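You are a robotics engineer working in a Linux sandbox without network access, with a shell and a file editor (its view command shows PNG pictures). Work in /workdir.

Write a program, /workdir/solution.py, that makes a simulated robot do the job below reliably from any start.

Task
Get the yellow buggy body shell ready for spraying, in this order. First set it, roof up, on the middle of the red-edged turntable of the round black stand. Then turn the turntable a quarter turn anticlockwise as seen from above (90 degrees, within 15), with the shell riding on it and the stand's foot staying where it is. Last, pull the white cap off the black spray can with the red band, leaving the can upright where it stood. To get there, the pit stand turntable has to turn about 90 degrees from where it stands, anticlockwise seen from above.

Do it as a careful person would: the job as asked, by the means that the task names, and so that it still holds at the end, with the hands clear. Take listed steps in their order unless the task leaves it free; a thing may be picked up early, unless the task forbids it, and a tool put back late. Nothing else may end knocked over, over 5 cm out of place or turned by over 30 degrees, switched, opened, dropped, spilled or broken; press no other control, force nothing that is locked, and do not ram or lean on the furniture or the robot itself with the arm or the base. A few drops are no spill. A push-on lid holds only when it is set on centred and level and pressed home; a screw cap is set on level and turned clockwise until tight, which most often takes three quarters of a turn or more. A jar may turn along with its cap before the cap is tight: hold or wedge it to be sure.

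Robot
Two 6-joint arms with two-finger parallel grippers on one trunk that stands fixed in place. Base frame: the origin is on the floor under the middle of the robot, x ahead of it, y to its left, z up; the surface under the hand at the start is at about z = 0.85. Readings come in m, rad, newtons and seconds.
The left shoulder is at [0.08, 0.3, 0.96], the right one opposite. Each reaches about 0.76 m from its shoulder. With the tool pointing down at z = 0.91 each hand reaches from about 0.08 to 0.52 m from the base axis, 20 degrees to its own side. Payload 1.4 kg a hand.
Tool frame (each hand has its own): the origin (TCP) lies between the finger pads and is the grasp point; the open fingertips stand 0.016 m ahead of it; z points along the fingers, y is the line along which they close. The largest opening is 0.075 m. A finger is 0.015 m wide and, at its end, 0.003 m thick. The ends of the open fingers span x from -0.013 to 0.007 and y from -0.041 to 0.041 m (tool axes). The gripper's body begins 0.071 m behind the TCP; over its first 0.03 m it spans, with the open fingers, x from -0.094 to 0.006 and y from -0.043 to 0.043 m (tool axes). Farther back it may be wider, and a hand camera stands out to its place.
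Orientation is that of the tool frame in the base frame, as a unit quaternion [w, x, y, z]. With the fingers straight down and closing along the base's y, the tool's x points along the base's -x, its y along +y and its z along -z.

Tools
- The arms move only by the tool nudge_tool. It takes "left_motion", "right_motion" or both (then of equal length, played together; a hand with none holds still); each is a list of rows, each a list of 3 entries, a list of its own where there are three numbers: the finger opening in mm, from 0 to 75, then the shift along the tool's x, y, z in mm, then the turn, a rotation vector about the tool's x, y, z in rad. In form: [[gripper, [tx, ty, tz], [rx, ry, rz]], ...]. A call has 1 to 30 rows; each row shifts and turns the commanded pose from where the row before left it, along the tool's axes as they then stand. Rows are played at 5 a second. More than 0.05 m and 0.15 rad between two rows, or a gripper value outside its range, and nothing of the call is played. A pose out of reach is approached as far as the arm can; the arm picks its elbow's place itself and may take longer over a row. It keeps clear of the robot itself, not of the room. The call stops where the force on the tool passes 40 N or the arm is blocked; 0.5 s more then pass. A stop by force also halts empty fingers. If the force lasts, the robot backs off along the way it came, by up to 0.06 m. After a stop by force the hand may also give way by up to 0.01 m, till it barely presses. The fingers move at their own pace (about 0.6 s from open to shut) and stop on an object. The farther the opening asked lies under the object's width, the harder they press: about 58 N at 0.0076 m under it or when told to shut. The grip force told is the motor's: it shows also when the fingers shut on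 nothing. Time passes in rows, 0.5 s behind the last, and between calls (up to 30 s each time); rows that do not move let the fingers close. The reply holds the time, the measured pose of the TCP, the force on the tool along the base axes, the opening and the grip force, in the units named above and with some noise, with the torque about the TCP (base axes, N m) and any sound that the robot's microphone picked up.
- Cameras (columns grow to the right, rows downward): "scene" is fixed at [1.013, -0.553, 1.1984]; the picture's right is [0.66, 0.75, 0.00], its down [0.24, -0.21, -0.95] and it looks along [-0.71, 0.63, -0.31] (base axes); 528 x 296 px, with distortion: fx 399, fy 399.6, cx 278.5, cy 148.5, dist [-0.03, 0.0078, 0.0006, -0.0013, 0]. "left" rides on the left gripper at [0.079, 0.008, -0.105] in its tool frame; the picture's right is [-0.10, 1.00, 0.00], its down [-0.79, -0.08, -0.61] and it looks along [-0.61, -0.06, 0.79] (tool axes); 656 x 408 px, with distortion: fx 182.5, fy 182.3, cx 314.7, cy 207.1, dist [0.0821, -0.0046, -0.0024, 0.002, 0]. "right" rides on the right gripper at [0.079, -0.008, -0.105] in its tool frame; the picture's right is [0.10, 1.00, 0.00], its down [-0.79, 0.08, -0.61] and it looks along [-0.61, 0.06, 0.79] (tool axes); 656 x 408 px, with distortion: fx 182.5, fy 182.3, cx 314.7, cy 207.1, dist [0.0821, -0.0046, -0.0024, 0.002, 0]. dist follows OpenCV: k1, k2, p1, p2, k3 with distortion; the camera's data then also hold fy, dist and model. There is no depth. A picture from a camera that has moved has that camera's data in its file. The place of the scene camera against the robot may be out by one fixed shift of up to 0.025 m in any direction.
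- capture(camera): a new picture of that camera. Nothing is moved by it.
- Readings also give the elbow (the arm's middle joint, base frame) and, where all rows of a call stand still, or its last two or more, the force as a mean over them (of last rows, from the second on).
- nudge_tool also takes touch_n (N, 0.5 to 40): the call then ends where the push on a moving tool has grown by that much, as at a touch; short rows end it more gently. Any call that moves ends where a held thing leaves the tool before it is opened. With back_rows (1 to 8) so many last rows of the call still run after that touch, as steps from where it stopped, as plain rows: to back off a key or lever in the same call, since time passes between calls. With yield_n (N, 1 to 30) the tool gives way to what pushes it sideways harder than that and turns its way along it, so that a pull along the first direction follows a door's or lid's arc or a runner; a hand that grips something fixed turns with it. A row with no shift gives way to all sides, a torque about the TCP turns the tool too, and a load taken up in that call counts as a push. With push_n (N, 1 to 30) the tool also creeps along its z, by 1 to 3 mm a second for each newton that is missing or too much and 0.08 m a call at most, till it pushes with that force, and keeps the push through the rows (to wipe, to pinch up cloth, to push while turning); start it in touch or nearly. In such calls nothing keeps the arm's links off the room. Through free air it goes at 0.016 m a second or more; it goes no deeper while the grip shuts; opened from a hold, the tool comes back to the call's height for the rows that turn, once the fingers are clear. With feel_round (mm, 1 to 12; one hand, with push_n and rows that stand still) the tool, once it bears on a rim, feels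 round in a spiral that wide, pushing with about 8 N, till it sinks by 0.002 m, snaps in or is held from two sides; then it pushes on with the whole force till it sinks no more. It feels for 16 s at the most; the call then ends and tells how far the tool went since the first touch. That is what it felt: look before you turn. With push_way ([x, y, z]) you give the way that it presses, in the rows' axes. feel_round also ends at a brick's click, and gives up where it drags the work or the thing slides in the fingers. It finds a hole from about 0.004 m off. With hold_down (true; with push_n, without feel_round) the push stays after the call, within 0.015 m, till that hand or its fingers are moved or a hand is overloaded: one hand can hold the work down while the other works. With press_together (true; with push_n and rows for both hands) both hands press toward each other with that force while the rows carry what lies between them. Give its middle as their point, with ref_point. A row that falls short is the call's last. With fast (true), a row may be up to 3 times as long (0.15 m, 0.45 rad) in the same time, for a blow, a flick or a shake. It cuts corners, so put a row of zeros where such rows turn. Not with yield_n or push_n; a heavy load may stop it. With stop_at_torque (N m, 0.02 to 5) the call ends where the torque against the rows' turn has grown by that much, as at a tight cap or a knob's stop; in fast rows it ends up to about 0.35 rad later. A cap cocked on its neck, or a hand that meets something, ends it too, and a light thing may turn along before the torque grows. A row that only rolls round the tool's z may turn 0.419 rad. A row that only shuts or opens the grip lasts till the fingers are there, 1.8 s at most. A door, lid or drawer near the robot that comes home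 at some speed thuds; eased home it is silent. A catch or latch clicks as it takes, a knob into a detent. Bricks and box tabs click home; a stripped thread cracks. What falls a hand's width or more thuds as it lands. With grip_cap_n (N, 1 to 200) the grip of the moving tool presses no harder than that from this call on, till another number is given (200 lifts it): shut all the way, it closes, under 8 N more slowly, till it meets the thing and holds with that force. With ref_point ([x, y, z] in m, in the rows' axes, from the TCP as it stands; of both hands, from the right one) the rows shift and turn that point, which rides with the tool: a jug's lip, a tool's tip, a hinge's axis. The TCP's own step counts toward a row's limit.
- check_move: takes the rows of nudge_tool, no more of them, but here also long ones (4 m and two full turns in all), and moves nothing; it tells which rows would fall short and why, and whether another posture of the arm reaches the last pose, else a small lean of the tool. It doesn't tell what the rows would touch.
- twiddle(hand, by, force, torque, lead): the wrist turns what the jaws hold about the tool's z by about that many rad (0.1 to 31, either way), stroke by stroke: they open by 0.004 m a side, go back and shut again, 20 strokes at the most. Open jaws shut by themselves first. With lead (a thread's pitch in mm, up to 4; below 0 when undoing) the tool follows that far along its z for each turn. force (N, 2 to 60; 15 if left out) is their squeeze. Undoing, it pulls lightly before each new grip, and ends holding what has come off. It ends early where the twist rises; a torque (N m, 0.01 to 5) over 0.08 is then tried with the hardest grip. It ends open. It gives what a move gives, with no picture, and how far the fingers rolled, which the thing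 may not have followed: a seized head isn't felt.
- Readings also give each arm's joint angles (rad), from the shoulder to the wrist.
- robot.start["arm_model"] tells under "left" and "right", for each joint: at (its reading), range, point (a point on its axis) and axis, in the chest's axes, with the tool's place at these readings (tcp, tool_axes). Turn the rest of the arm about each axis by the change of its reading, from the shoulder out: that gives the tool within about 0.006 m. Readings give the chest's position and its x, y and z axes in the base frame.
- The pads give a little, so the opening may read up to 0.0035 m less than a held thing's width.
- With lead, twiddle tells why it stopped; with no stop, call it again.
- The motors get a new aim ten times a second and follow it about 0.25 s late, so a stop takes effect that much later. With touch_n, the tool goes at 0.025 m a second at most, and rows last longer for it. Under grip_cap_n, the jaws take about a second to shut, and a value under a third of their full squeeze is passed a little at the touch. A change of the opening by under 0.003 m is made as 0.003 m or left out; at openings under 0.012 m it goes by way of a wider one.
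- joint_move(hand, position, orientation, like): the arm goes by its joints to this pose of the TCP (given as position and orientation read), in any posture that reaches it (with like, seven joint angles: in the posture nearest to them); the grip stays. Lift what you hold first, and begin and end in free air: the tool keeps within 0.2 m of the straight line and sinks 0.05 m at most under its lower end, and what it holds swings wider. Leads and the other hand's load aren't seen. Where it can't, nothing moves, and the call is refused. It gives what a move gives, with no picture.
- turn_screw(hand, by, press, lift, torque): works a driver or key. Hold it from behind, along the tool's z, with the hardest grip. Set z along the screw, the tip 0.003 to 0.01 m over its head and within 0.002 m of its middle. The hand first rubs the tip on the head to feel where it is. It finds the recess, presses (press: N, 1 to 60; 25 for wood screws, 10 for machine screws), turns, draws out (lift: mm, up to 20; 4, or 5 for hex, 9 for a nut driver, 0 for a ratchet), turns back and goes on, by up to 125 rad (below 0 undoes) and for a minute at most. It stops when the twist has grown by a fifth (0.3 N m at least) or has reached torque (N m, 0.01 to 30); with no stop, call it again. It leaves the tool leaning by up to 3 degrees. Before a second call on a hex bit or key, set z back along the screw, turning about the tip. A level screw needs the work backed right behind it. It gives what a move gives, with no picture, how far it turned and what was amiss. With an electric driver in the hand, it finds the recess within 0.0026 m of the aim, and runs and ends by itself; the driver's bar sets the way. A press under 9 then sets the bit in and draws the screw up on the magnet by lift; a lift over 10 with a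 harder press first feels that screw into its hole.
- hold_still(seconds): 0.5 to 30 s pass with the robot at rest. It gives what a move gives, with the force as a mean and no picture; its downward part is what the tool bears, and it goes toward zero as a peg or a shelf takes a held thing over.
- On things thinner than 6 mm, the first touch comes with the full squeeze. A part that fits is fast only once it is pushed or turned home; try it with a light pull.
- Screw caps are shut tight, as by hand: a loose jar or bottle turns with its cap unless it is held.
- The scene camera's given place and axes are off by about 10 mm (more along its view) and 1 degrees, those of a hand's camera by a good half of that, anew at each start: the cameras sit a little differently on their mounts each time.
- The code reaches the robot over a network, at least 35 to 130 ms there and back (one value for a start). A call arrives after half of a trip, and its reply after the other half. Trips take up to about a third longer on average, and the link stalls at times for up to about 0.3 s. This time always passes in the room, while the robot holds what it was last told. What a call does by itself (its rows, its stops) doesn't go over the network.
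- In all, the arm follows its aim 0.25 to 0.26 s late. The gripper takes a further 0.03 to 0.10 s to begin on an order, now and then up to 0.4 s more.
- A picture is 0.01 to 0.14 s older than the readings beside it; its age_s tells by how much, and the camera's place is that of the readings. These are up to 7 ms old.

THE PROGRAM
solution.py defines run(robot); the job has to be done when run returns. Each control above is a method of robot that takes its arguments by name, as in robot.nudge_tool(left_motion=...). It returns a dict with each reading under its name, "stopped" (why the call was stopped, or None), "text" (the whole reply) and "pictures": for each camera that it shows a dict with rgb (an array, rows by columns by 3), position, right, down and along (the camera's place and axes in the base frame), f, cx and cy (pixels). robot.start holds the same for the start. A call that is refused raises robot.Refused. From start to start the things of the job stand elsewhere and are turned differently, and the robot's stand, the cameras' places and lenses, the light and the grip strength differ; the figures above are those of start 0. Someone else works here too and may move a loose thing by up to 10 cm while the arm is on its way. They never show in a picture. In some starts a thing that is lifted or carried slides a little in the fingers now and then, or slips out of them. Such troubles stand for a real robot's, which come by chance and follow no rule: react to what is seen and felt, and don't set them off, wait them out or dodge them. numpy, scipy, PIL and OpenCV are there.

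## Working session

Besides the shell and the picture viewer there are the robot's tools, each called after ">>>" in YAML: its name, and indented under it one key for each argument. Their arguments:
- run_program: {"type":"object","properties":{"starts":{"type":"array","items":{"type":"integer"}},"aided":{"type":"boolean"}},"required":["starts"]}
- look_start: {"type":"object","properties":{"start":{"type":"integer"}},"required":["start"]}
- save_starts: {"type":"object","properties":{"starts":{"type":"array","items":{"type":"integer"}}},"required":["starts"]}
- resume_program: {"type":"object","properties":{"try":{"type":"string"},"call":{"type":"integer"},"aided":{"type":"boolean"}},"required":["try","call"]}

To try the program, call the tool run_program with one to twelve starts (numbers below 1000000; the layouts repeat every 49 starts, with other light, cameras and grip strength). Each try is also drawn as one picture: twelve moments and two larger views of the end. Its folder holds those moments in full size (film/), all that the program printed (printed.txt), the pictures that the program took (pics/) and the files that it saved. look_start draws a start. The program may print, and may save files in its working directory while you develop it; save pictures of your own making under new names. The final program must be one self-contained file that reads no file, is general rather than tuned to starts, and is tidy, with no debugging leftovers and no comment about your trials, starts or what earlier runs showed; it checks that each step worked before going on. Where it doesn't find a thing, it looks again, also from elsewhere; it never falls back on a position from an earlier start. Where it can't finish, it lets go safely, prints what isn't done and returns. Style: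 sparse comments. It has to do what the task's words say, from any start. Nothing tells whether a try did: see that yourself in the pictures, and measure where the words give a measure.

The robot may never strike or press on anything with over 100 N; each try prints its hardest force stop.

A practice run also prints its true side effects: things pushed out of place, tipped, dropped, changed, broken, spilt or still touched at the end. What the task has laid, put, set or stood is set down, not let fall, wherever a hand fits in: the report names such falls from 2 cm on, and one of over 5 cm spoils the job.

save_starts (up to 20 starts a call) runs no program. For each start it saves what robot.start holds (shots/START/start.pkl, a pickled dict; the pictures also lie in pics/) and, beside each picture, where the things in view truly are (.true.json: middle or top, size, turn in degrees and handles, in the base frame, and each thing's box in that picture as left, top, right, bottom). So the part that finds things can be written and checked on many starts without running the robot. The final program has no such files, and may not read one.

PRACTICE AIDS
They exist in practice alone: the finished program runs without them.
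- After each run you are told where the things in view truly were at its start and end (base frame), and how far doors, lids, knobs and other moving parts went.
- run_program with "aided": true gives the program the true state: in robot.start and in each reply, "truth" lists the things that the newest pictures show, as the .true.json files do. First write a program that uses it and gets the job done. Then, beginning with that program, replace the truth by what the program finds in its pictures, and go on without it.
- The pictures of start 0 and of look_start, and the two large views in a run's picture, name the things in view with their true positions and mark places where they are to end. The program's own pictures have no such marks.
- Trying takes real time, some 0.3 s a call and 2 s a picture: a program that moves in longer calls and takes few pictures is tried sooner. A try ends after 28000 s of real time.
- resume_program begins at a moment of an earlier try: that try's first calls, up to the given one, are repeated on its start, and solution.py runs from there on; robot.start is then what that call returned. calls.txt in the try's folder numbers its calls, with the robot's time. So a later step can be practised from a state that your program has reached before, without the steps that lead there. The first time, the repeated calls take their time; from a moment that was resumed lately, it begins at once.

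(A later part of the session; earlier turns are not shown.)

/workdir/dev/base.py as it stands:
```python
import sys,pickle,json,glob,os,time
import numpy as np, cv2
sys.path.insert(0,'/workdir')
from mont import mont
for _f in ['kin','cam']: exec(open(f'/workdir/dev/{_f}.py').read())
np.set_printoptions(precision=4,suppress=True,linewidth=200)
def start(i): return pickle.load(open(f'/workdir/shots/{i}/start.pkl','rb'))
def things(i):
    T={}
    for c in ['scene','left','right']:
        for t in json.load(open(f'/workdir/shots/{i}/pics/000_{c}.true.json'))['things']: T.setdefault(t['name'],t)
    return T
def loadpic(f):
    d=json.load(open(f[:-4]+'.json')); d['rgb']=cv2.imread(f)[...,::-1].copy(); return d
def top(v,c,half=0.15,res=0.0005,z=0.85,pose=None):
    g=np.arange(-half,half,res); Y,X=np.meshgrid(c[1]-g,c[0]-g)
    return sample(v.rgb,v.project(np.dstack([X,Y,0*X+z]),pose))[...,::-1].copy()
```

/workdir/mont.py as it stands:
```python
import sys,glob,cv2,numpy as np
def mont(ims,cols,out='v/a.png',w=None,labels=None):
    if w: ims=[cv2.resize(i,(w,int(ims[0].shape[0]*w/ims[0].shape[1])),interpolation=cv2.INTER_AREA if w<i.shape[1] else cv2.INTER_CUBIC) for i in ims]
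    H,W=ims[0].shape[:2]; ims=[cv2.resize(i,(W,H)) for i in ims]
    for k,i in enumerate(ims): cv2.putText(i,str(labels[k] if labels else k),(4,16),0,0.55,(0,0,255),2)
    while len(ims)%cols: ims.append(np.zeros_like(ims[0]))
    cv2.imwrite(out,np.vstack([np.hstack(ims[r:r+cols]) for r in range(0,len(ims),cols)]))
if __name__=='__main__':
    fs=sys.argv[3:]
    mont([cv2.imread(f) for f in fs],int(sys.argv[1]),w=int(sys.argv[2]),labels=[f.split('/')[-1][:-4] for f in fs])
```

>>> run_program:
  starts: [7,45,37]
  aided: true

```text
start 7: the program ran to its end; ended at 96 s after 75 calls; force stops 0; side effects: none; picture: runs/006_start7/film.png
truly, at the start (base frame, m): buggy body shell middle [0.521, -0.271, 0.872], turned -114.0 degrees; pit stand top top [0.57, -0.05, 0.902], turned -90.0 degrees; pit stand turntable middle [0.57, -0.05, 0.897], turned to -0.0 degrees (shut 0.0, open 360.0); red spray paint can middle [0.605, 0.251, 0.939], turned -31.0 degrees; lid middle [0.605, 0.251, 1.023], turned -31.0 degrees; kitchen scale tare button middle [0.704, 0.185, 0.869], slid to -0.0 (shut 0.0, open 0.002); pit stand middle [0.57, -0.05, 0.871], turned -90.0 degrees; kitchen scale middle [0.79, 0.24, 0.859], turned -90.0 degrees; pliers middle [0.688, 0.008, 0.858], turned -84.0 degrees; ribbed front wheel middle [0.74, -0.5, 0.877], turned 0.0 degrees; front suspension arm middle [0.738, -0.463, 0.875], turned to -0.1 degrees (shut -2.0, open 11.0); tie rod middle [0.755, -0.468, 0.877], slid to -0.0 (shut -0.007, open 0.007); ribbed front wheel middle [0.738, -0.352, 0.877], turned -3.0 degrees; steering bellcrank middle [0.765, -0.434, 0.872], turned to -0.0 degrees (shut -25.0, open 25.0); steering bellcrank middle [0.764,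 -0.414, 0.872], turned to -0.0 degrees (shut -25.0, open 25.0)
truly, at the end (base frame, m): buggy body shell middle [0.521, -0.271, 0.872], turned -114.0 degrees; pit stand top top [0.57, -0.05, 0.902], turned -90.0 degrees; pit stand turntable middle [0.57, -0.05, 0.897], turned to -0.0 degrees (shut 0.0, open 360.0); red spray paint can middle [0.605, 0.251, 0.939], turned -31.0 degrees; lid middle [0.605, 0.251, 1.023], turned -31.0 degrees; kitchen scale middle [0.79, 0.24, 0.859], turned -90.0 degrees; pit stand middle [0.57, -0.05, 0.871], turned -90.0 degrees; pliers middle [0.688, 0.008, 0.858], turned -84.0 degrees; wheel nut middle [0.738, -0.343, 0.878], turned -3.0 degrees; ribbed front wheel middle [0.738, -0.352, 0.877], turned -3.0 degrees; servo tester switch middle [0.772, -0.161, 0.868], slid to 0.0 (shut 0.0, open 0.008); front suspension arm middle [0.736, -0.386, 0.875], turned to -0.1 degrees (shut -2.0, open 11.0); servo tester knob middle [0.789, -0.165, 0.872], turned to -0.0 degrees (shut -70.0, open 70.0); tie rod middle [0.752, -0.381, 0.877], slid to -0.0 (shut -0.007, open 0.007); servo tester middle [0.79, -0.165, 0.86], turned -90.0 degrees; steering rack middle [0.752, -0.424, 0.87], slid to -0.0 (shut -0.007, open 0.007)
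truly, parts that move: pit stand turntable turns from 0 (shut) to 360 (open) degrees: -0 at the start, -0 to -0 on the way, -0 at the end; kitchen scale tare button slides from 0 (shut) to 2 (open) mm: -0 at the start, -0 to -0 on the way, -0 at the end; front suspension arm turns from -2 (shut) to 11 (open) degrees: -0.1 at the start, -0.1 to -0.1 on the way, -0.1 at the end; tie rod slides from -7 (shut) to 7 (open) mm: -0 at the start, -0 to -0 on the way, -0 at the end; steering bellcrank turns from -25 (shut) to 25 (open) degrees: -0 at the start, -0 to -0 on the way, -0 at the end; steering bellcrank turns from -25 (shut) to 25 (open) degrees: -0 at the start, -0 to -0 on the way, -0 at the end; servo horn turns from -30 (shut) to 30 (open) degrees: -0 at the start, -0 to -0 on the way, -0 at the end; front suspension arm turns from -2 (shut) to 11 (open) degrees: -0.1 at the start, -0.1 to -0.1 on the way, -0.1 at the end
p 0.075 0.2 None []
 right t 59.0 room 1.00 pos [ 0.4847 -0.2928  0.9866] err [-1.6151  0.8106 -5.3304] [-0.   0.5 -2.2] F [6.1, 0.8, 1.7] op 0.075 0.0 None []
 right t 60.2 room 0.91 pos [ 0.4856 -0.2933  0.9653] err [-0.7151  0.3106  3.3696] [-0.1 -0.6 -2.3] F [0.0, 1.4, 2.1] op 0.075 0.1 None []
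 right t 61.4 room 0.97 pos [ 0.4832 -0.2931  0.9736] err [-3.1151  0.5106 -8.3304] [-0.   0.5 -2.2] F [0.9, 1.1, -3.3] op 0.075 0.0 None []
 right t 63.4 room 0.92 pos [ 0.4996 -0.3068  0.9922] err [-2.6673  1.1238  0.2696] [-0.1 -0.4 -2.4] F [-2.7, 1.6, 0.5] op 0.075 0.1 None []
 right t 64.6 room 0.92 pos [ 0.5014 -0.3083  0.9662] err [-0.8673 -0.3762  4.2696] [-0.1 -0.5 -2.4] F [-0.2, 0.0, 1.9] op 0.075 0.2 None []
 right t 65.8 room 0.92 pos [ 0.5001 -0.3086  0.9742] err [-2.1673 -0.6762 -7.7304] [-0.   0.7 -2.4] F [1.0, 0.7, -0.9] op 0.075 0.0 None []
 right t 67.8 room 0.36 pos [ 0.5203 -0.3128  0.9919] err [-2.9389 -0.4566 -0.0304] [-0.2 -0.1 -2.2] F [-7.6, 4.4, -3.0] op 0.075 0.1 None []
 right t 69.0 room 0.49 pos [ 0.5223 -0.3135  0.9654] err [-0.9389 -1.1566  3.4696] [-0.3 -0.5 -2.2] F [1.6, -0.6, 2.3] op 0.075 0.0 None []
 right t 70.2 room 0.41 pos [ 0.5213 -0.3128  0.9801] err [-1.9389 -0.4566 -1.8304] [-0.2  0.  -2.2] F [-6.2, 2.7, -1.8] op 0.075 0.0 None []
 right t 73.0 room 0.74 pos [ 0.4531 -0.3009  1.0166] err [ 3.1 -0.9 -3.4] [ 0.2 -0.2 -1.9] F [-0.5, -1.5, -0.4] op 0.075 0.0 None []
 right t 76.7 room 0.57 pos [ 0.5918 -0.0756  0.9815] err [ 8.9059 -6.9034  4.0961] [-0.2 -0.4 -2.4] F [-8.6, -3.1, -1.6] op 0.075 0.0 None []
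 right t 80.4 room 0.38 pos [ 0.5661 -0.0577  0.9837] err [ 7.8601 -2.5571  4.0031] [ 0.1 -0.4 -2.4] F [-6.1, 0.3, -1.5] op 0.075 0.0 None []
 right t 83.6 room 0.94 pos [ 0.4277 -0.1978  1.0505] err [7.7 2.2 0.5] [ 0.3 -0.7 -1.5] F [5.1, 0.0, 1.8] op 0.075 0.1 None []
 left t 86.3 room 0.83 pos [0.3313 0.2998 1.0004] err [ 1.3 -0.2  0.4] [0.2 0.5 0.1] F [2.3, 0.5, 1.6] op 0.075 0.0 None []
 left t 89.4 room 1.05 pos [0.5045 0.262  1.0436] err [-0.9017  2.0453  0.6   ] [0.  0.2 0.5] F [-2.5, 0.9, -1.0] op 0.075 0.0 None []
 left t 91.4 room 0.88 pos [0.5172 0.26   1.0201] err [ 1.8384  0.9408 -2.9   ] [0.1 0.8 0.1] F [4.4, 0.1, 0.6] op 0.075 0.0 None []
 left t 93.1 room 0.81 pos [0.5358 0.258  0.9682] err [0.5188 0.7317 5.2   ] [-0.  -0.4  0.1] F [-0.6, 0.9, 2.4] op 0.075 0.1 None []
 left t 95.3 room 1.15 pos [0.544  0.2577 0.965 ] err [-1.241   1.3272  2.    ] [ 0.  -0.6  0.2] F [-1.8, 0.8, -1.2] op 0.075 0.0 None []

start 45: the program ran to its end; ended at 88 s after 70 calls; force stops 0; side effects: none; picture: runs/006_start45/film.png
truly, at the start (base frame, m): buggy body shell middle [0.556, -0.329, 0.872], turned 82.0 degrees; pit stand top top [0.62, -0.05, 0.902], turned -90.0 degrees; pit stand turntable middle [0.62, -0.05, 0.897], turned to -0.0 degrees (shut 0.0, open 360.0); red spray paint can middle [0.568, 0.268, 0.939], turned 179.0 degrees; lid middle [0.568, 0.268, 1.023], turned 179.0 degrees
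truly, at the end (base frame, m): buggy body shell middle [0.556, -0.329, 0.872], turned 82.0 degrees; pit stand top top [0.62, -0.05, 0.902], turned -90.0 degrees; pit stand turntable middle [0.62, -0.05, 0.897], turned to -0.0 degrees (shut 0.0, open 360.0); red spray paint can middle [0.568, 0.268, 0.939], turned 179.0 degrees; lid middle [0.568, 0.268, 1.023], turned 179.0 degrees; pit stand middle [0.62, -0.05, 0.871], turned -90.0 degrees; kitchen scale middle [0.84, 0.24, 0.859], turned -90.0 degrees; pliers middle [0.738, 0.008, 0.858], turned -84.0 degrees; ribbed front wheel middle [0.788, -0.352, 0.877], turned -3.0 degrees; servo tester switch middle [0.822, -0.161, 0.868], slid to 0.0 (shut 0.0, open 0.008); front suspension arm middle [0.786, -0.386, 0.875], turned to -0.1 degrees (shut -2.0, open 11.0); servo tester knob middle [0.839, -0.165, 0.872], turned to -0.0 degrees (shut -70.0, open 70.0); tie rod middle [0.802, -0.381, 0.877], slid to -0.0 (shut -0.007, open 0.007); servo tester middle [0.84, -0.165, 0.86], turned -90.0 degrees
truly, parts that move: pit stand turntable turns from 0 (shut) to 360 (open) degrees: -0 at the start, -0 to -0 on the way, -0 at the end; front suspension arm turns from -2 (shut) to 11 (open) degrees: -0.1 at the start, -0.1 to -0.1 on the way, -0.1 at the end; front suspension arm turns from -2 (shut) to 11 (open) degrees: -0.1 at the start, -0.1 to -0.1 on the way, -0.1 at the end; steering knuckle turns from -25 (shut) to 25 (open) degrees: -0 at the start, -0 to -0 on the way, -0 at the end; tie rod slides from -7 (shut) to 7 (open) mm: -0 at the start, -0 to -0 on the way, -0 at the end; steering bellcrank turns from -25 (shut) to 25 (open) degrees: -0 at the start, -0 to -0 on the way, -0 at the end; steering bellcrank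 turns from -25 (shut) to 25 (open) degrees: -0 at the start, -0 to -0 on the way, -0 at the end; servo tester switch slides from 0 (shut) to 8 (open) mm: 0 at the start, 0 to 0 on the way, 0 at the end
None []
 right t 52.0 room 1.18 pos [ 0.5215 -0.3512  0.9905] err [-0.3989 -0.2836 -2.0901] [-0.1  0.5  0. ] F [-0.5, 1.6, 0.6] op 0.075 0.1 None []
 right t 53.2 room 1.09 pos [ 0.5227 -0.3517  0.9707] err [ 0.8011 -0.7836  8.1099] [-0.4 -0.6 -0.2] F [0.3, 0.2, 1.9] op 0.075 0.0 None []
 right t 54.3 room 1.15 pos [ 0.5217 -0.3514  0.9769] err [-0.1989 -0.4836 -5.6901] [-0.   0.5 -0.1] F [1.2, 1.4, -3.4] op 0.075 0.1 None []
 right t 56.3 room 0.85 pos [ 0.5369 -0.3645  0.9953] err [-0.5258  0.5307  2.7099] [-0.4 -0.2 -0.1] F [-5.6, 4.3, -2.5] op 0.075 0.0 None []
 right t 57.5 room 0.85 pos [ 0.5382 -0.365   0.969 ] err [0.7742 0.0307 6.4099] [-0.4 -0.4 -0.2] F [-0.1, -0.2, 1.9] op 0.075 0.0 None []
 right t 58.6 room 0.85 pos [ 0.5372 -0.3648  0.98  ] err [-0.2258  0.2307 -2.5901] [-0.1  0.4 -0.2] F [-1.8, 1.9, -1.9] op 0.075 0.1 None []
 right t 61.2 room 0.28 pos [ 0.5385 -0.3597  0.9999] err [-1.0458 -3.0131  4.0253] [-0.6 -0.4 -0.7] F [-7.4, 3.8, -3.4] op 0.075 0.1 None []
 right t 62.4 room 0.41 pos [ 0.5389 -0.3603  0.9624] err [-0.6458 -3.6131 -3.4747] [-0.3  0.7 -0.6] F [5.4, -3.8, 1.6] op 0.075 0.2 None []
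 right t 63.4 room 0.32 pos [ 0.5382 -0.3592  0.9842] err [-1.3458 -2.5131 -1.6747] [-0.4  0.3 -0.6] F [-10.7, 5.6, -4.6] op 0.075 0.1 None []
 right t 66.6 room 0.74 pos [ 0.453  -0.3031  1.0181] err [ 3.  -3.1 -1.9] [-0.1  0.1  0.2] F [3.1, -0.5, 0.3] op 0.075 0.0 None []
 right t 70.7 room 0.41 pos [ 0.6061 -0.0378  0.9863] err [ 1.9506 -4.1064  8.5175] [ 0.  -0.7 -0.8] F [-7.3, -4.0, -2.5] op 0.075 0.3 None []
 right t 73.8 room 0.43 pos [ 0.586  -0.0551  0.9777] err [ 0.3058 -0.2913  4.5655] [-0.3 -0.4 -0.3] F [-6.8, -1.6, -1.7] op 0.075 0.0 None []
 right t 77.4 room 0.94 pos [ 0.4225 -0.1961  1.0538] err [2.5 3.9 3.8] [-0.  -0.5  0.8] F [5.1, 2.5, 0.0] op 0.075 0.1 None []
 left t 80.1 room 0.83 pos [0.33   0.2989 1.0012] err [ 0.  -1.1  1.2] [-0.2  0.4 -0.2] F [2.1, -1.9, 1.0] op 0.075 0.1 None []
 left t 82.6 room 1.05 pos [0.4647 0.2753 1.0392] err [-3.4978  1.0132 -3.8   ] [-0.   0.4  0.4] F [-3.6, 1.4, -2.2] op 0.075 0.2 None []
 left t 84.5 room 0.75 pos [0.4794 0.2739 1.0213] err [ 1.222   0.2419 -1.7   ] [-0.2  0.8  0.3] F [3.8, 0.2, 0.5] op 0.075 0.1 None []
 left t 86.2 room 0.65 pos [0.4993 0.2731 0.9676] err [1.1615 0.6993 4.6   ] [-0.1 -0.1  0.3] F [-0.8, 0.9, 2.3] op 0.075 0.0 None []
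 left t 88.2 room 1.19 pos [0.5064 0.2715 0.9635] err [-1.7187 -0.2721  0.5   ] [-0.1 -0.3 -0. ] F [-3.4, -0.2, -1.2] op 0.075 0.1 None []

start 37: the program ran to its end; ended at 96 s after 75 calls; force stops 0; side effects: none; picture: runs/006_start37/film.png
truly, at the start (base frame, m): buggy body shell middle [0.478, -0.258, 0.872], turned 6.0 degrees; pit stand top top [0.57, -0.05, 0.902], turned -90.0 degrees; pit stand turntable middle [0.57, -0.05, 0.897], turned to -0.0 degrees (shut 0.0, open 360.0); red spray paint can middle [0.481, 0.243, 0.939], turned -67.0 degrees; lid middle [0.481, 0.243, 1.023], turned -67.0 degrees; pit stand middle [0.57, -0.05, 0.871], turned -90.0 degrees; ribbed front wheel middle [0.738, -0.352, 0.877], turned -3.0 degrees; front suspension arm middle [0.736, -0.386, 0.875], turned to -0.1 degrees (shut -2.0, open 11.0); front suspension arm middle [0.738, -0.463, 0.875], turned to -0.1 degrees (shut -2.0, open 11.0); steering bellcrank middle [0.764, -0.414, 0.872], turned to -0.0 degrees (shut -25.0, open 25.0); steering bellcrank middle [0.765, -0.434, 0.872], turned to -0.0 degrees (shut -25.0, open 25.0); steering knuckle middle [0.74, -0.49, 0.877], turned to -0.0 degrees (shut -25.0, open 25.0); ribbed front wheel middle [0.74, -0.5, 0.877], turned 0.0 degrees; servo tester switch middle [0.772, -0.161, 0.868], slid to 0.0 (shut 0.0, open 0.008); kitchen scale tare button middle [0.704, 0.185, 0.869], slid to -0.0 (shut 0.0, open 0.002); servo tester knob middle [0.789, -0.165, 0.872], turned to -0.0 degrees (shut -70.0, open 70.0)
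truly, at the end (base frame, m): buggy body shell middle [0.478, -0.258, 0.872], turned 6.0 degrees; pit stand top top [0.57, -0.05, 0.902], turned -90.0 degrees; pit stand turntable middle [0.57, -0.05, 0.897], turned to -0.0 degrees (shut 0.0, open 360.0); red spray paint can middle [0.481, 0.243, 0.939], turned -67.0 degrees; lid middle [0.481, 0.243, 1.023], turned -67.0 degrees; pit stand middle [0.57, -0.05, 0.871], turned -90.0 degrees; pliers middle [0.688, 0.008, 0.858], turned -84.0 degrees; kitchen scale middle [0.79, 0.24, 0.859], turned -90.0 degrees; ribbed front wheel middle [0.738, -0.352, 0.877], turned -3.0 degrees; servo tester switch middle [0.772, -0.161, 0.868], slid to 0.0 (shut 0.0, open 0.008); front suspension arm middle [0.736, -0.386, 0.875], turned to -0.1 degrees (shut -2.0, open 11.0); servo tester knob middle [0.789, -0.165, 0.872], turned to -0.0 degrees (shut -70.0, open 70.0); tie rod middle [0.752, -0.381, 0.877], slid to -0.0 (shut -0.007, open 0.007); servo tester middle [0.79, -0.165, 0.86], turned -90.0 degrees; steering rack middle [0.752, -0.424, 0.87], slid to -0.0 (shut -0.007, open 0.007); steering bellcrank middle [0.764, -0.414, 0.872], turned to -0.0 degrees (shut -25.0, open 25.0)
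truly, parts that move: pit stand turntable turns from 0 (shut) to 360 (open) degrees: -0 at the start, -0 to -0 on the way, -0 at the end; front suspension arm turns from -2 (shut) to 11 (open) degrees: -0.1 at the start, -0.1 to -0.1 on the way, -0.1 at the end; front suspension arm turns from -2 (shut) to 11 (open) degrees: -0.1 at the start, -0.1 to -0.1 on the way, -0.1 at the end; steering bellcrank turns from -25 (shut) to 25 (open) degrees: -0 at the start, -0 to -0 on the way, -0 at the end; steering bellcrank turns from -25 (shut) to 25 (open) degrees: -0 at the start, -0 to -0 on the way, -0 at the end; steering knuckle turns from -25 (shut) to 25 (open) degrees: -0 at the start, -0 to -0 on the way, -0 at the end; servo tester switch slides from 0 (shut) to 8 (open) mm: 0 at the start, 0 to 0 on the way, 0 at the end; kitchen scale tare button slides from 0 (shut) to 2 (open) mm: -0 at the start, -0 to -0 on the way, -0 at the end
one []
 right t 60.1 room 0.85 pos [ 0.4439 -0.2789  0.9922] err [0.6378 1.009  0.314 ] [-0.2  0.5  0.1] F [2.2, 1.5, 1.0] op 0.075 0.0 None []
 right t 61.3 room 0.75 pos [ 0.4449 -0.2801  0.9677] err [ 1.6378 -0.191   5.814 ] [-0.3 -0.4  0.1] F [0.8, 0.6, 2.0] op 0.075 0.1 None []
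 right t 62.5 room 0.82 pos [ 0.4433 -0.279   0.9771] err [ 0.0378  0.909  -4.786 ] [-0.2  0.6  0.2] F [-3.6, 0.7, -4.3] op 0.075 0.1 None []
 right t 64.6 room 0.93 pos [ 0.4572 -0.2933  0.9921] err [-1.6707  1.0427  0.214 ] [-0.  -0.1 -0.2] F [-4.4, 3.2, -2.2] op 0.075 0.1 None []
 right t 65.8 room 0.93 pos [ 0.4587 -0.2937  0.9675] err [-0.1707  0.6427  5.614 ] [-0.  -0.4 -0.2] F [-0.2, 0.4, 1.6] op 0.075 0.1 None []
 right t 67.0 room 0.93 pos [ 0.458  -0.2931  0.9765] err [-0.8707  1.2427 -5.386 ] [ 0.2  0.6 -0.2] F [-1.6, 1.5, -3.7] op 0.075 0.1 None []
 right t 69.2 room 0.48 pos [ 0.4768 -0.2977  0.9932] err [-2.8049  1.3384  1.314 ] [-0.5 -0.2 -0.2] F [-8.0, 5.4, -2.8] op 0.075 0.1 None []
 right t 70.5 room 0.59 pos [ 0.4797 -0.2986  0.9689] err [0.0951 0.4384 7.014 ] [-0.5 -0.5 -0. ] F [0.2, 1.1, 2.1] op 0.075 0.1 None []
 right t 71.7 room 0.52 pos [ 0.4785 -0.2984  0.9793] err [-1.1049  0.6384 -2.586 ] [-0.4  0.  -0. ] F [-0.5, 1.2, -1.7] op 0.075 0.1 None []
 right t 74.5 room 0.74 pos [ 0.4493 -0.2989  1.0142] err [-0.7  1.1 -5.8] [-0.2  0.8  0.3] F [-0.9, -0.3, -3.0] op 0.075 0.0 None []
 right t 78.2 room 0.58 pos [ 0.582  -0.0745  0.9787] err [-0.3998 -6.3045  1.3357] [-0.6 -0.2 -0.5] F [-6.6, -2.8, -1.0] op 0.075 0.0 None []
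 right t 82.0 room 0.38 pos [ 0.5557 -0.0556  0.9815] err [-1.9346 -0.3364  2.1437] [-0.2 -0.2 -0.1] F [-13.0, -2.0, -4.1] op 0.075 0.0 None []
 right t 85.2 room 0.94 pos [ 0.423  -0.1969  1.053 ] err [3.  3.1 3. ] [-0.4 -0.7  0.6] F [3.2, 1.7, 1.8] op 0.075 0.1 None []
 left t 88.0 room 0.83 pos [0.3298 0.3008 1.0007] err [-0.2  0.8  0.7] [ 0.   0.5 -0.1] F [0.5, -1.4, 1.5] op 0.075 0.0 None []
 left t 90.1 room 0.96 pos [0.3796 0.2564 1.0387] err [-2.3041 -0.0168 -4.3   ] [-0.   1.2  0.3] F [-2.6, 1.0, -1.5] op 0.075 0.1 None []
 left t 92.1 room 0.52 pos [0.3925 0.255  1.0231] err [ 0.6863 -0.0751  0.1   ] [-0.1  0.7  0.3] F [2.3, 0.2, 1.2] op 0.075 0.1 None []
 left t 93.9 room 0.37 pos [0.4127 0.252  0.9664] err [ 1.0671 -0.3917  3.4   ] [-0.2 -0.1  0.3] F [-0.9, -0.3, 1.1] op 0.075 0.0 None []
 left t 96.1 room 0.86 pos [0.4206 0.2514 0.9619] err [-0.9425  0.3499 -1.1   ] [-0.1 -0.   0.1] F [-2.4, -0.1, -1.5] op 0.075 0.0 None []
```

```bash
cd /workdir; cat > dev/t6.py <<'E'
exec(open('dev/base.py').read())
L=pickle.load(open('runs/006_start45/log.pkl','rb'))
print([r['tag'] for r in L])
ims=[list(r['pictures'].values())[0]['rgb'][...,::-1].copy() for r in L]
ims=[(255*(i/255.)**0.8).astype(np.uint8) for i in ims]
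idx=[0,2,3,4,5,8,11,13,15,17,18,19]+list(range(len(L)-9,len(L)-1))
mont([ims[i] for i in idx],4,w=460,labels=idx)
E
python3 dev/t6.py; awk '{print NR": "$0}' runs/006_start7/printed.txt | sed -n 6,14p | cut -c1-140; head -12 runs/006_start7/calls.txt | cut -c1-200
```

```text
['f75', 'f50', 'f25', 'f0', 'shell', 'shell', 'shell', 'shell', 'shell', 'shell', 'shell', 'shell', 'shell', 'shell', 'stand', 'stand', 'far', 'far', 'can', 'can', 'can', 'can', '']
6:  right t 9.8 room -0.01 pos [ 0.3989 -0.4521  0.9311] err [-1.1 -2.1  1.1] [-0.5 -0.8  0. ] F [-2.8, 0.6, -0.6] op 0.025 0.1 None []
7:  right t 11.5 room -0.01 pos [ 0.399  -0.4521  0.9311] err [-1.  -2.1  1.1] [-0.5 -0.8  0. ] F [-2.8, 0.2, -0.4] op 0.0 42.5 None []
8:  right t 14.3 room 0.70 pos [ 0.4496 -0.2999  0.9976] err [-0.4  0.1 -2.4] [0.2 0.7 0.1] F [7.8, 0.2, 2.4] op 0.075 0.0 None []
9:  right t 17.9 room 0.17 pos [ 0.5301 -0.2912  0.9867] err [-1.1245 -1.4081  2.5784] [ 0.3 -0.5  0.2] F [-7.7, -2.1, -3.2] op 0.075 0.1 No
10:  right t 19.1 room 0.31 pos [ 0.5302 -0.2902  0.9483] err [-1.0245 -0.4081 -5.8216] [0.2 0.8 0.2] F [5.5, 1.2, 0.8] op 0.075 0.0 None []
11:  right t 20.3 room 0.22 pos [ 0.5305 -0.2903  0.9727] err [-0.7245 -0.5081 -1.4216] [ 0.2 -0.1  0.2] F [-3.1, -0.6, -1.9] op 0.075 0.1 N
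12:  right t 22.3 room 0.44 pos [ 0.5383 -0.2816  0.9786] err [-0.9506  0.5621 -5.5216] [-0.4  0.9 -0.2] F [10.1, 2.7, 1.9] op 0.075 0.1 Non
13:  right t 23.5 room 0.57 pos [ 0.5378 -0.2817  0.9492] err [-1.4506  0.4621 -4.9216] [-0.4  0.6 -0.1] F [8.1, 0.3, 1.8] op 0.075 0.1 None
14:  right t 24.7 room 0.49 pos [ 0.5387 -0.281   0.9705] err [-0.5506  1.1621 -3.6216] [-0.2  0.3 -0.1] F [-4.6, -0.4, -3.3] op 0.075 0.0 N
1 1.4 s nudge_tool
2 2.8 s nudge_tool
3 4.9 s nudge_tool
4 6.3 s nudge_tool
5 6.4 s capture
6 8.0 s nudge_tool
7 8.1 s capture
8 9.8 s nudge_tool
9 9.9 s capture
10 11.5 s nudge_tool
11 11.6 s capture
12 14.3 s nudge_tool
```

View /workdir/v/a.png

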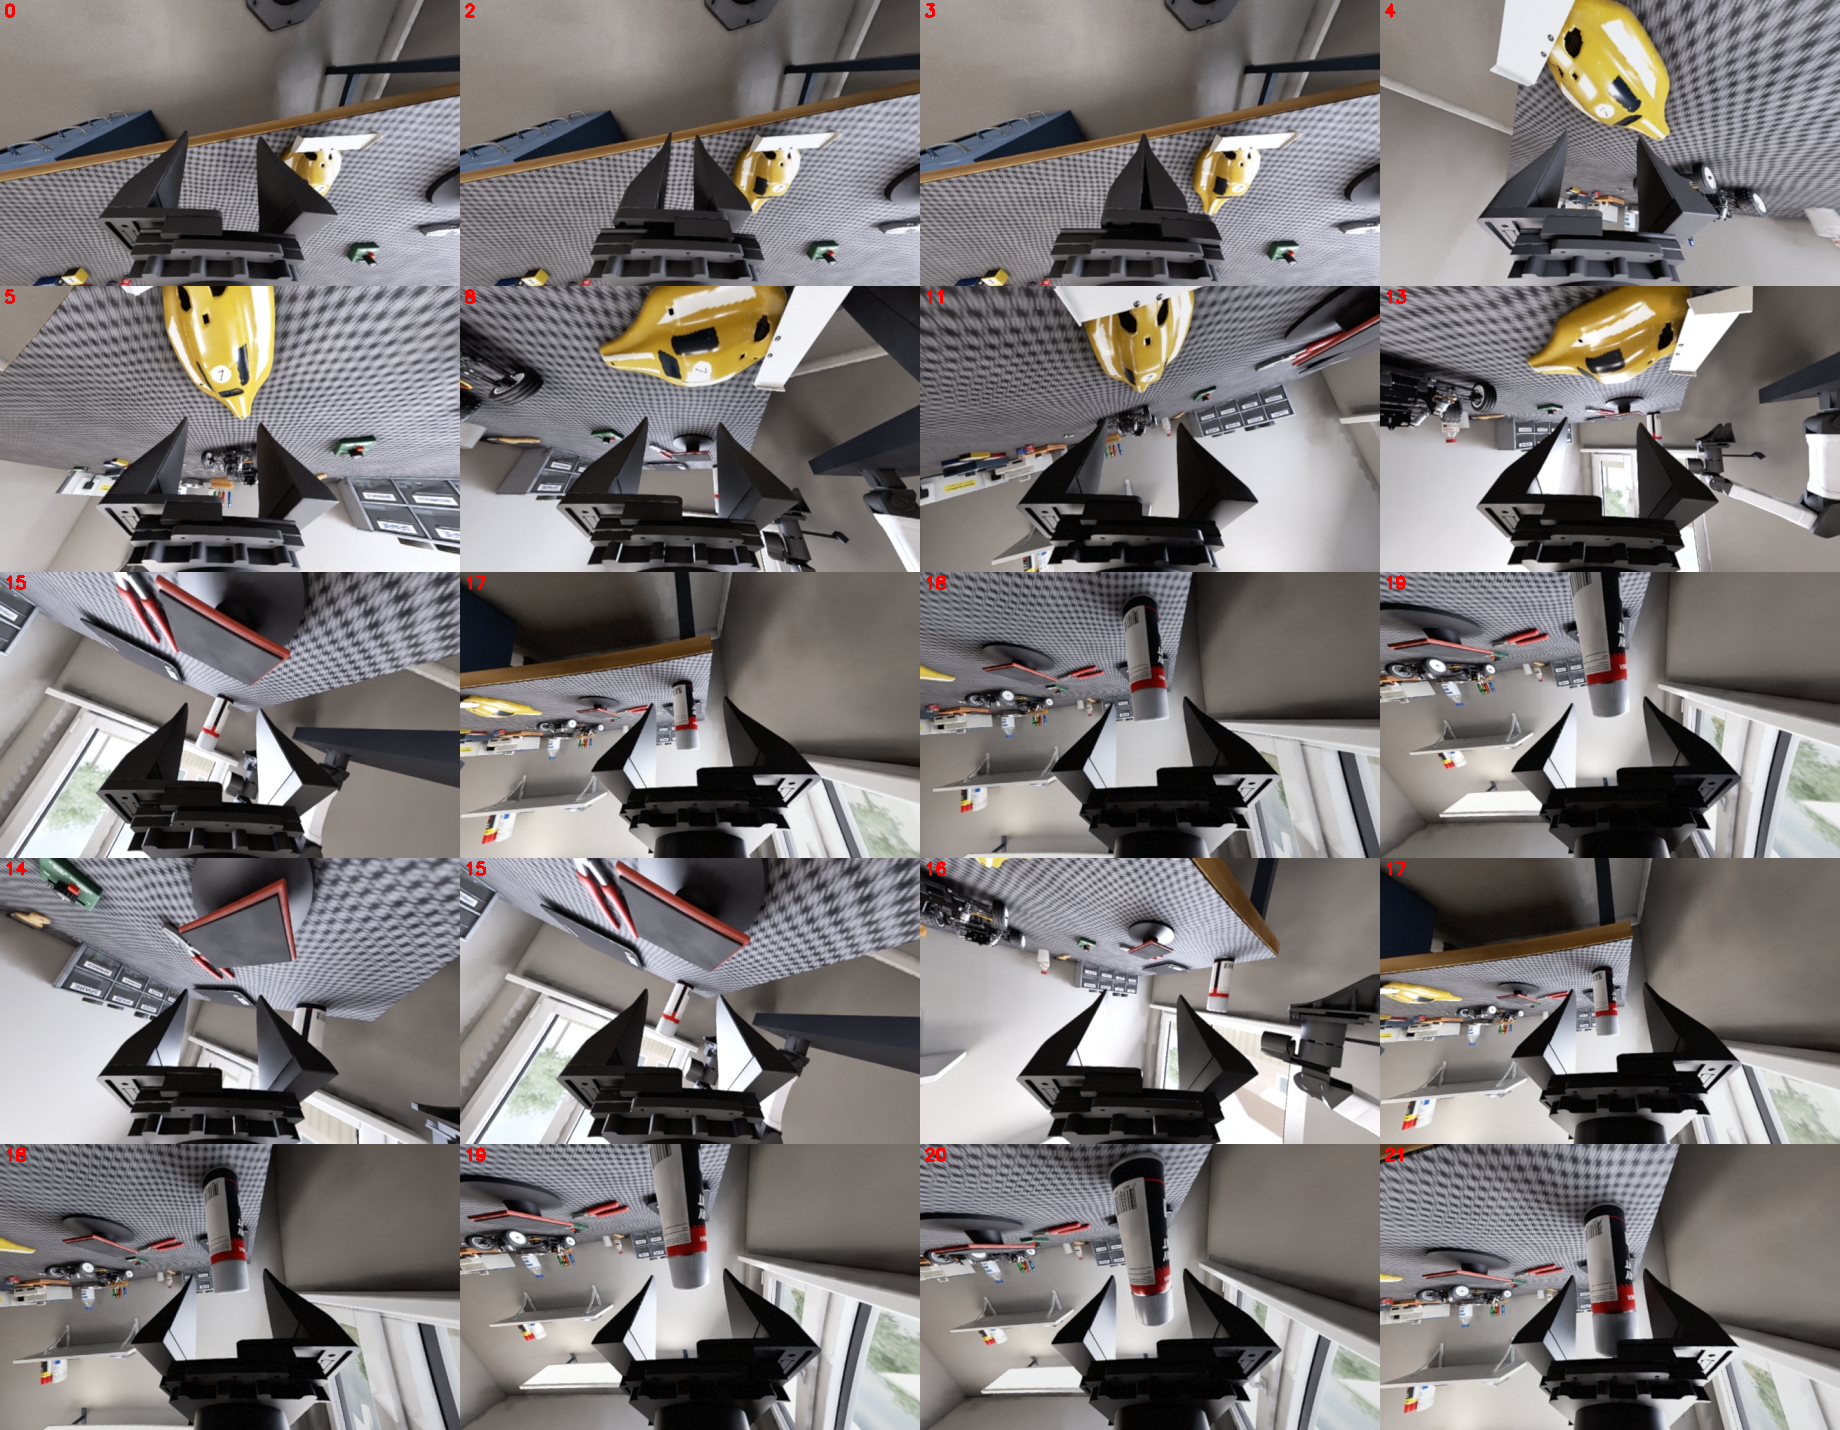

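```bash
cd /workdir; cat > dev/t7.py <<'E'
exec(open('dev/base.py').read())
L=pickle.load(open('runs/006_start37/log.pkl','rb'))
ims=[]
for i in [0,3]:
    im=L[i]['pictures']['right']['rgb'][...,::-1]
    im=(255*(im/255.)**0.5).astype(np.uint8)
    x0,y0=130,170
    im=cv2.resize(im[y0:380,x0:510],None,fx=4,fy=4,interpolation=cv2.INTER_CUBIC)
    for x in range(140,510,20):
        cv2.line(im,(int((x-x0+.5)*4),0),(int((x-x0+.5)*4),8),(0,0,255),1); cv2.putText(im,str(x),(int((x-x0)*4)-10,22),0,0.4,(0,0,255),1)
    for y in range(180,380,20):
        cv2.line(im,(0,int((y-y0+.5)*4)),(8,int((y-y0+.5)*4)),(0,0,255),1); cv2.putText(im,str(y),(10,int((y-y0)*4)+6),0,0.4,(0,0,255),1)
    ims.append(im)
cv2.imwrite('v/a.png',np.vstack(ims))
E
python3 dev/t7.py
```

```text
(no output)
```

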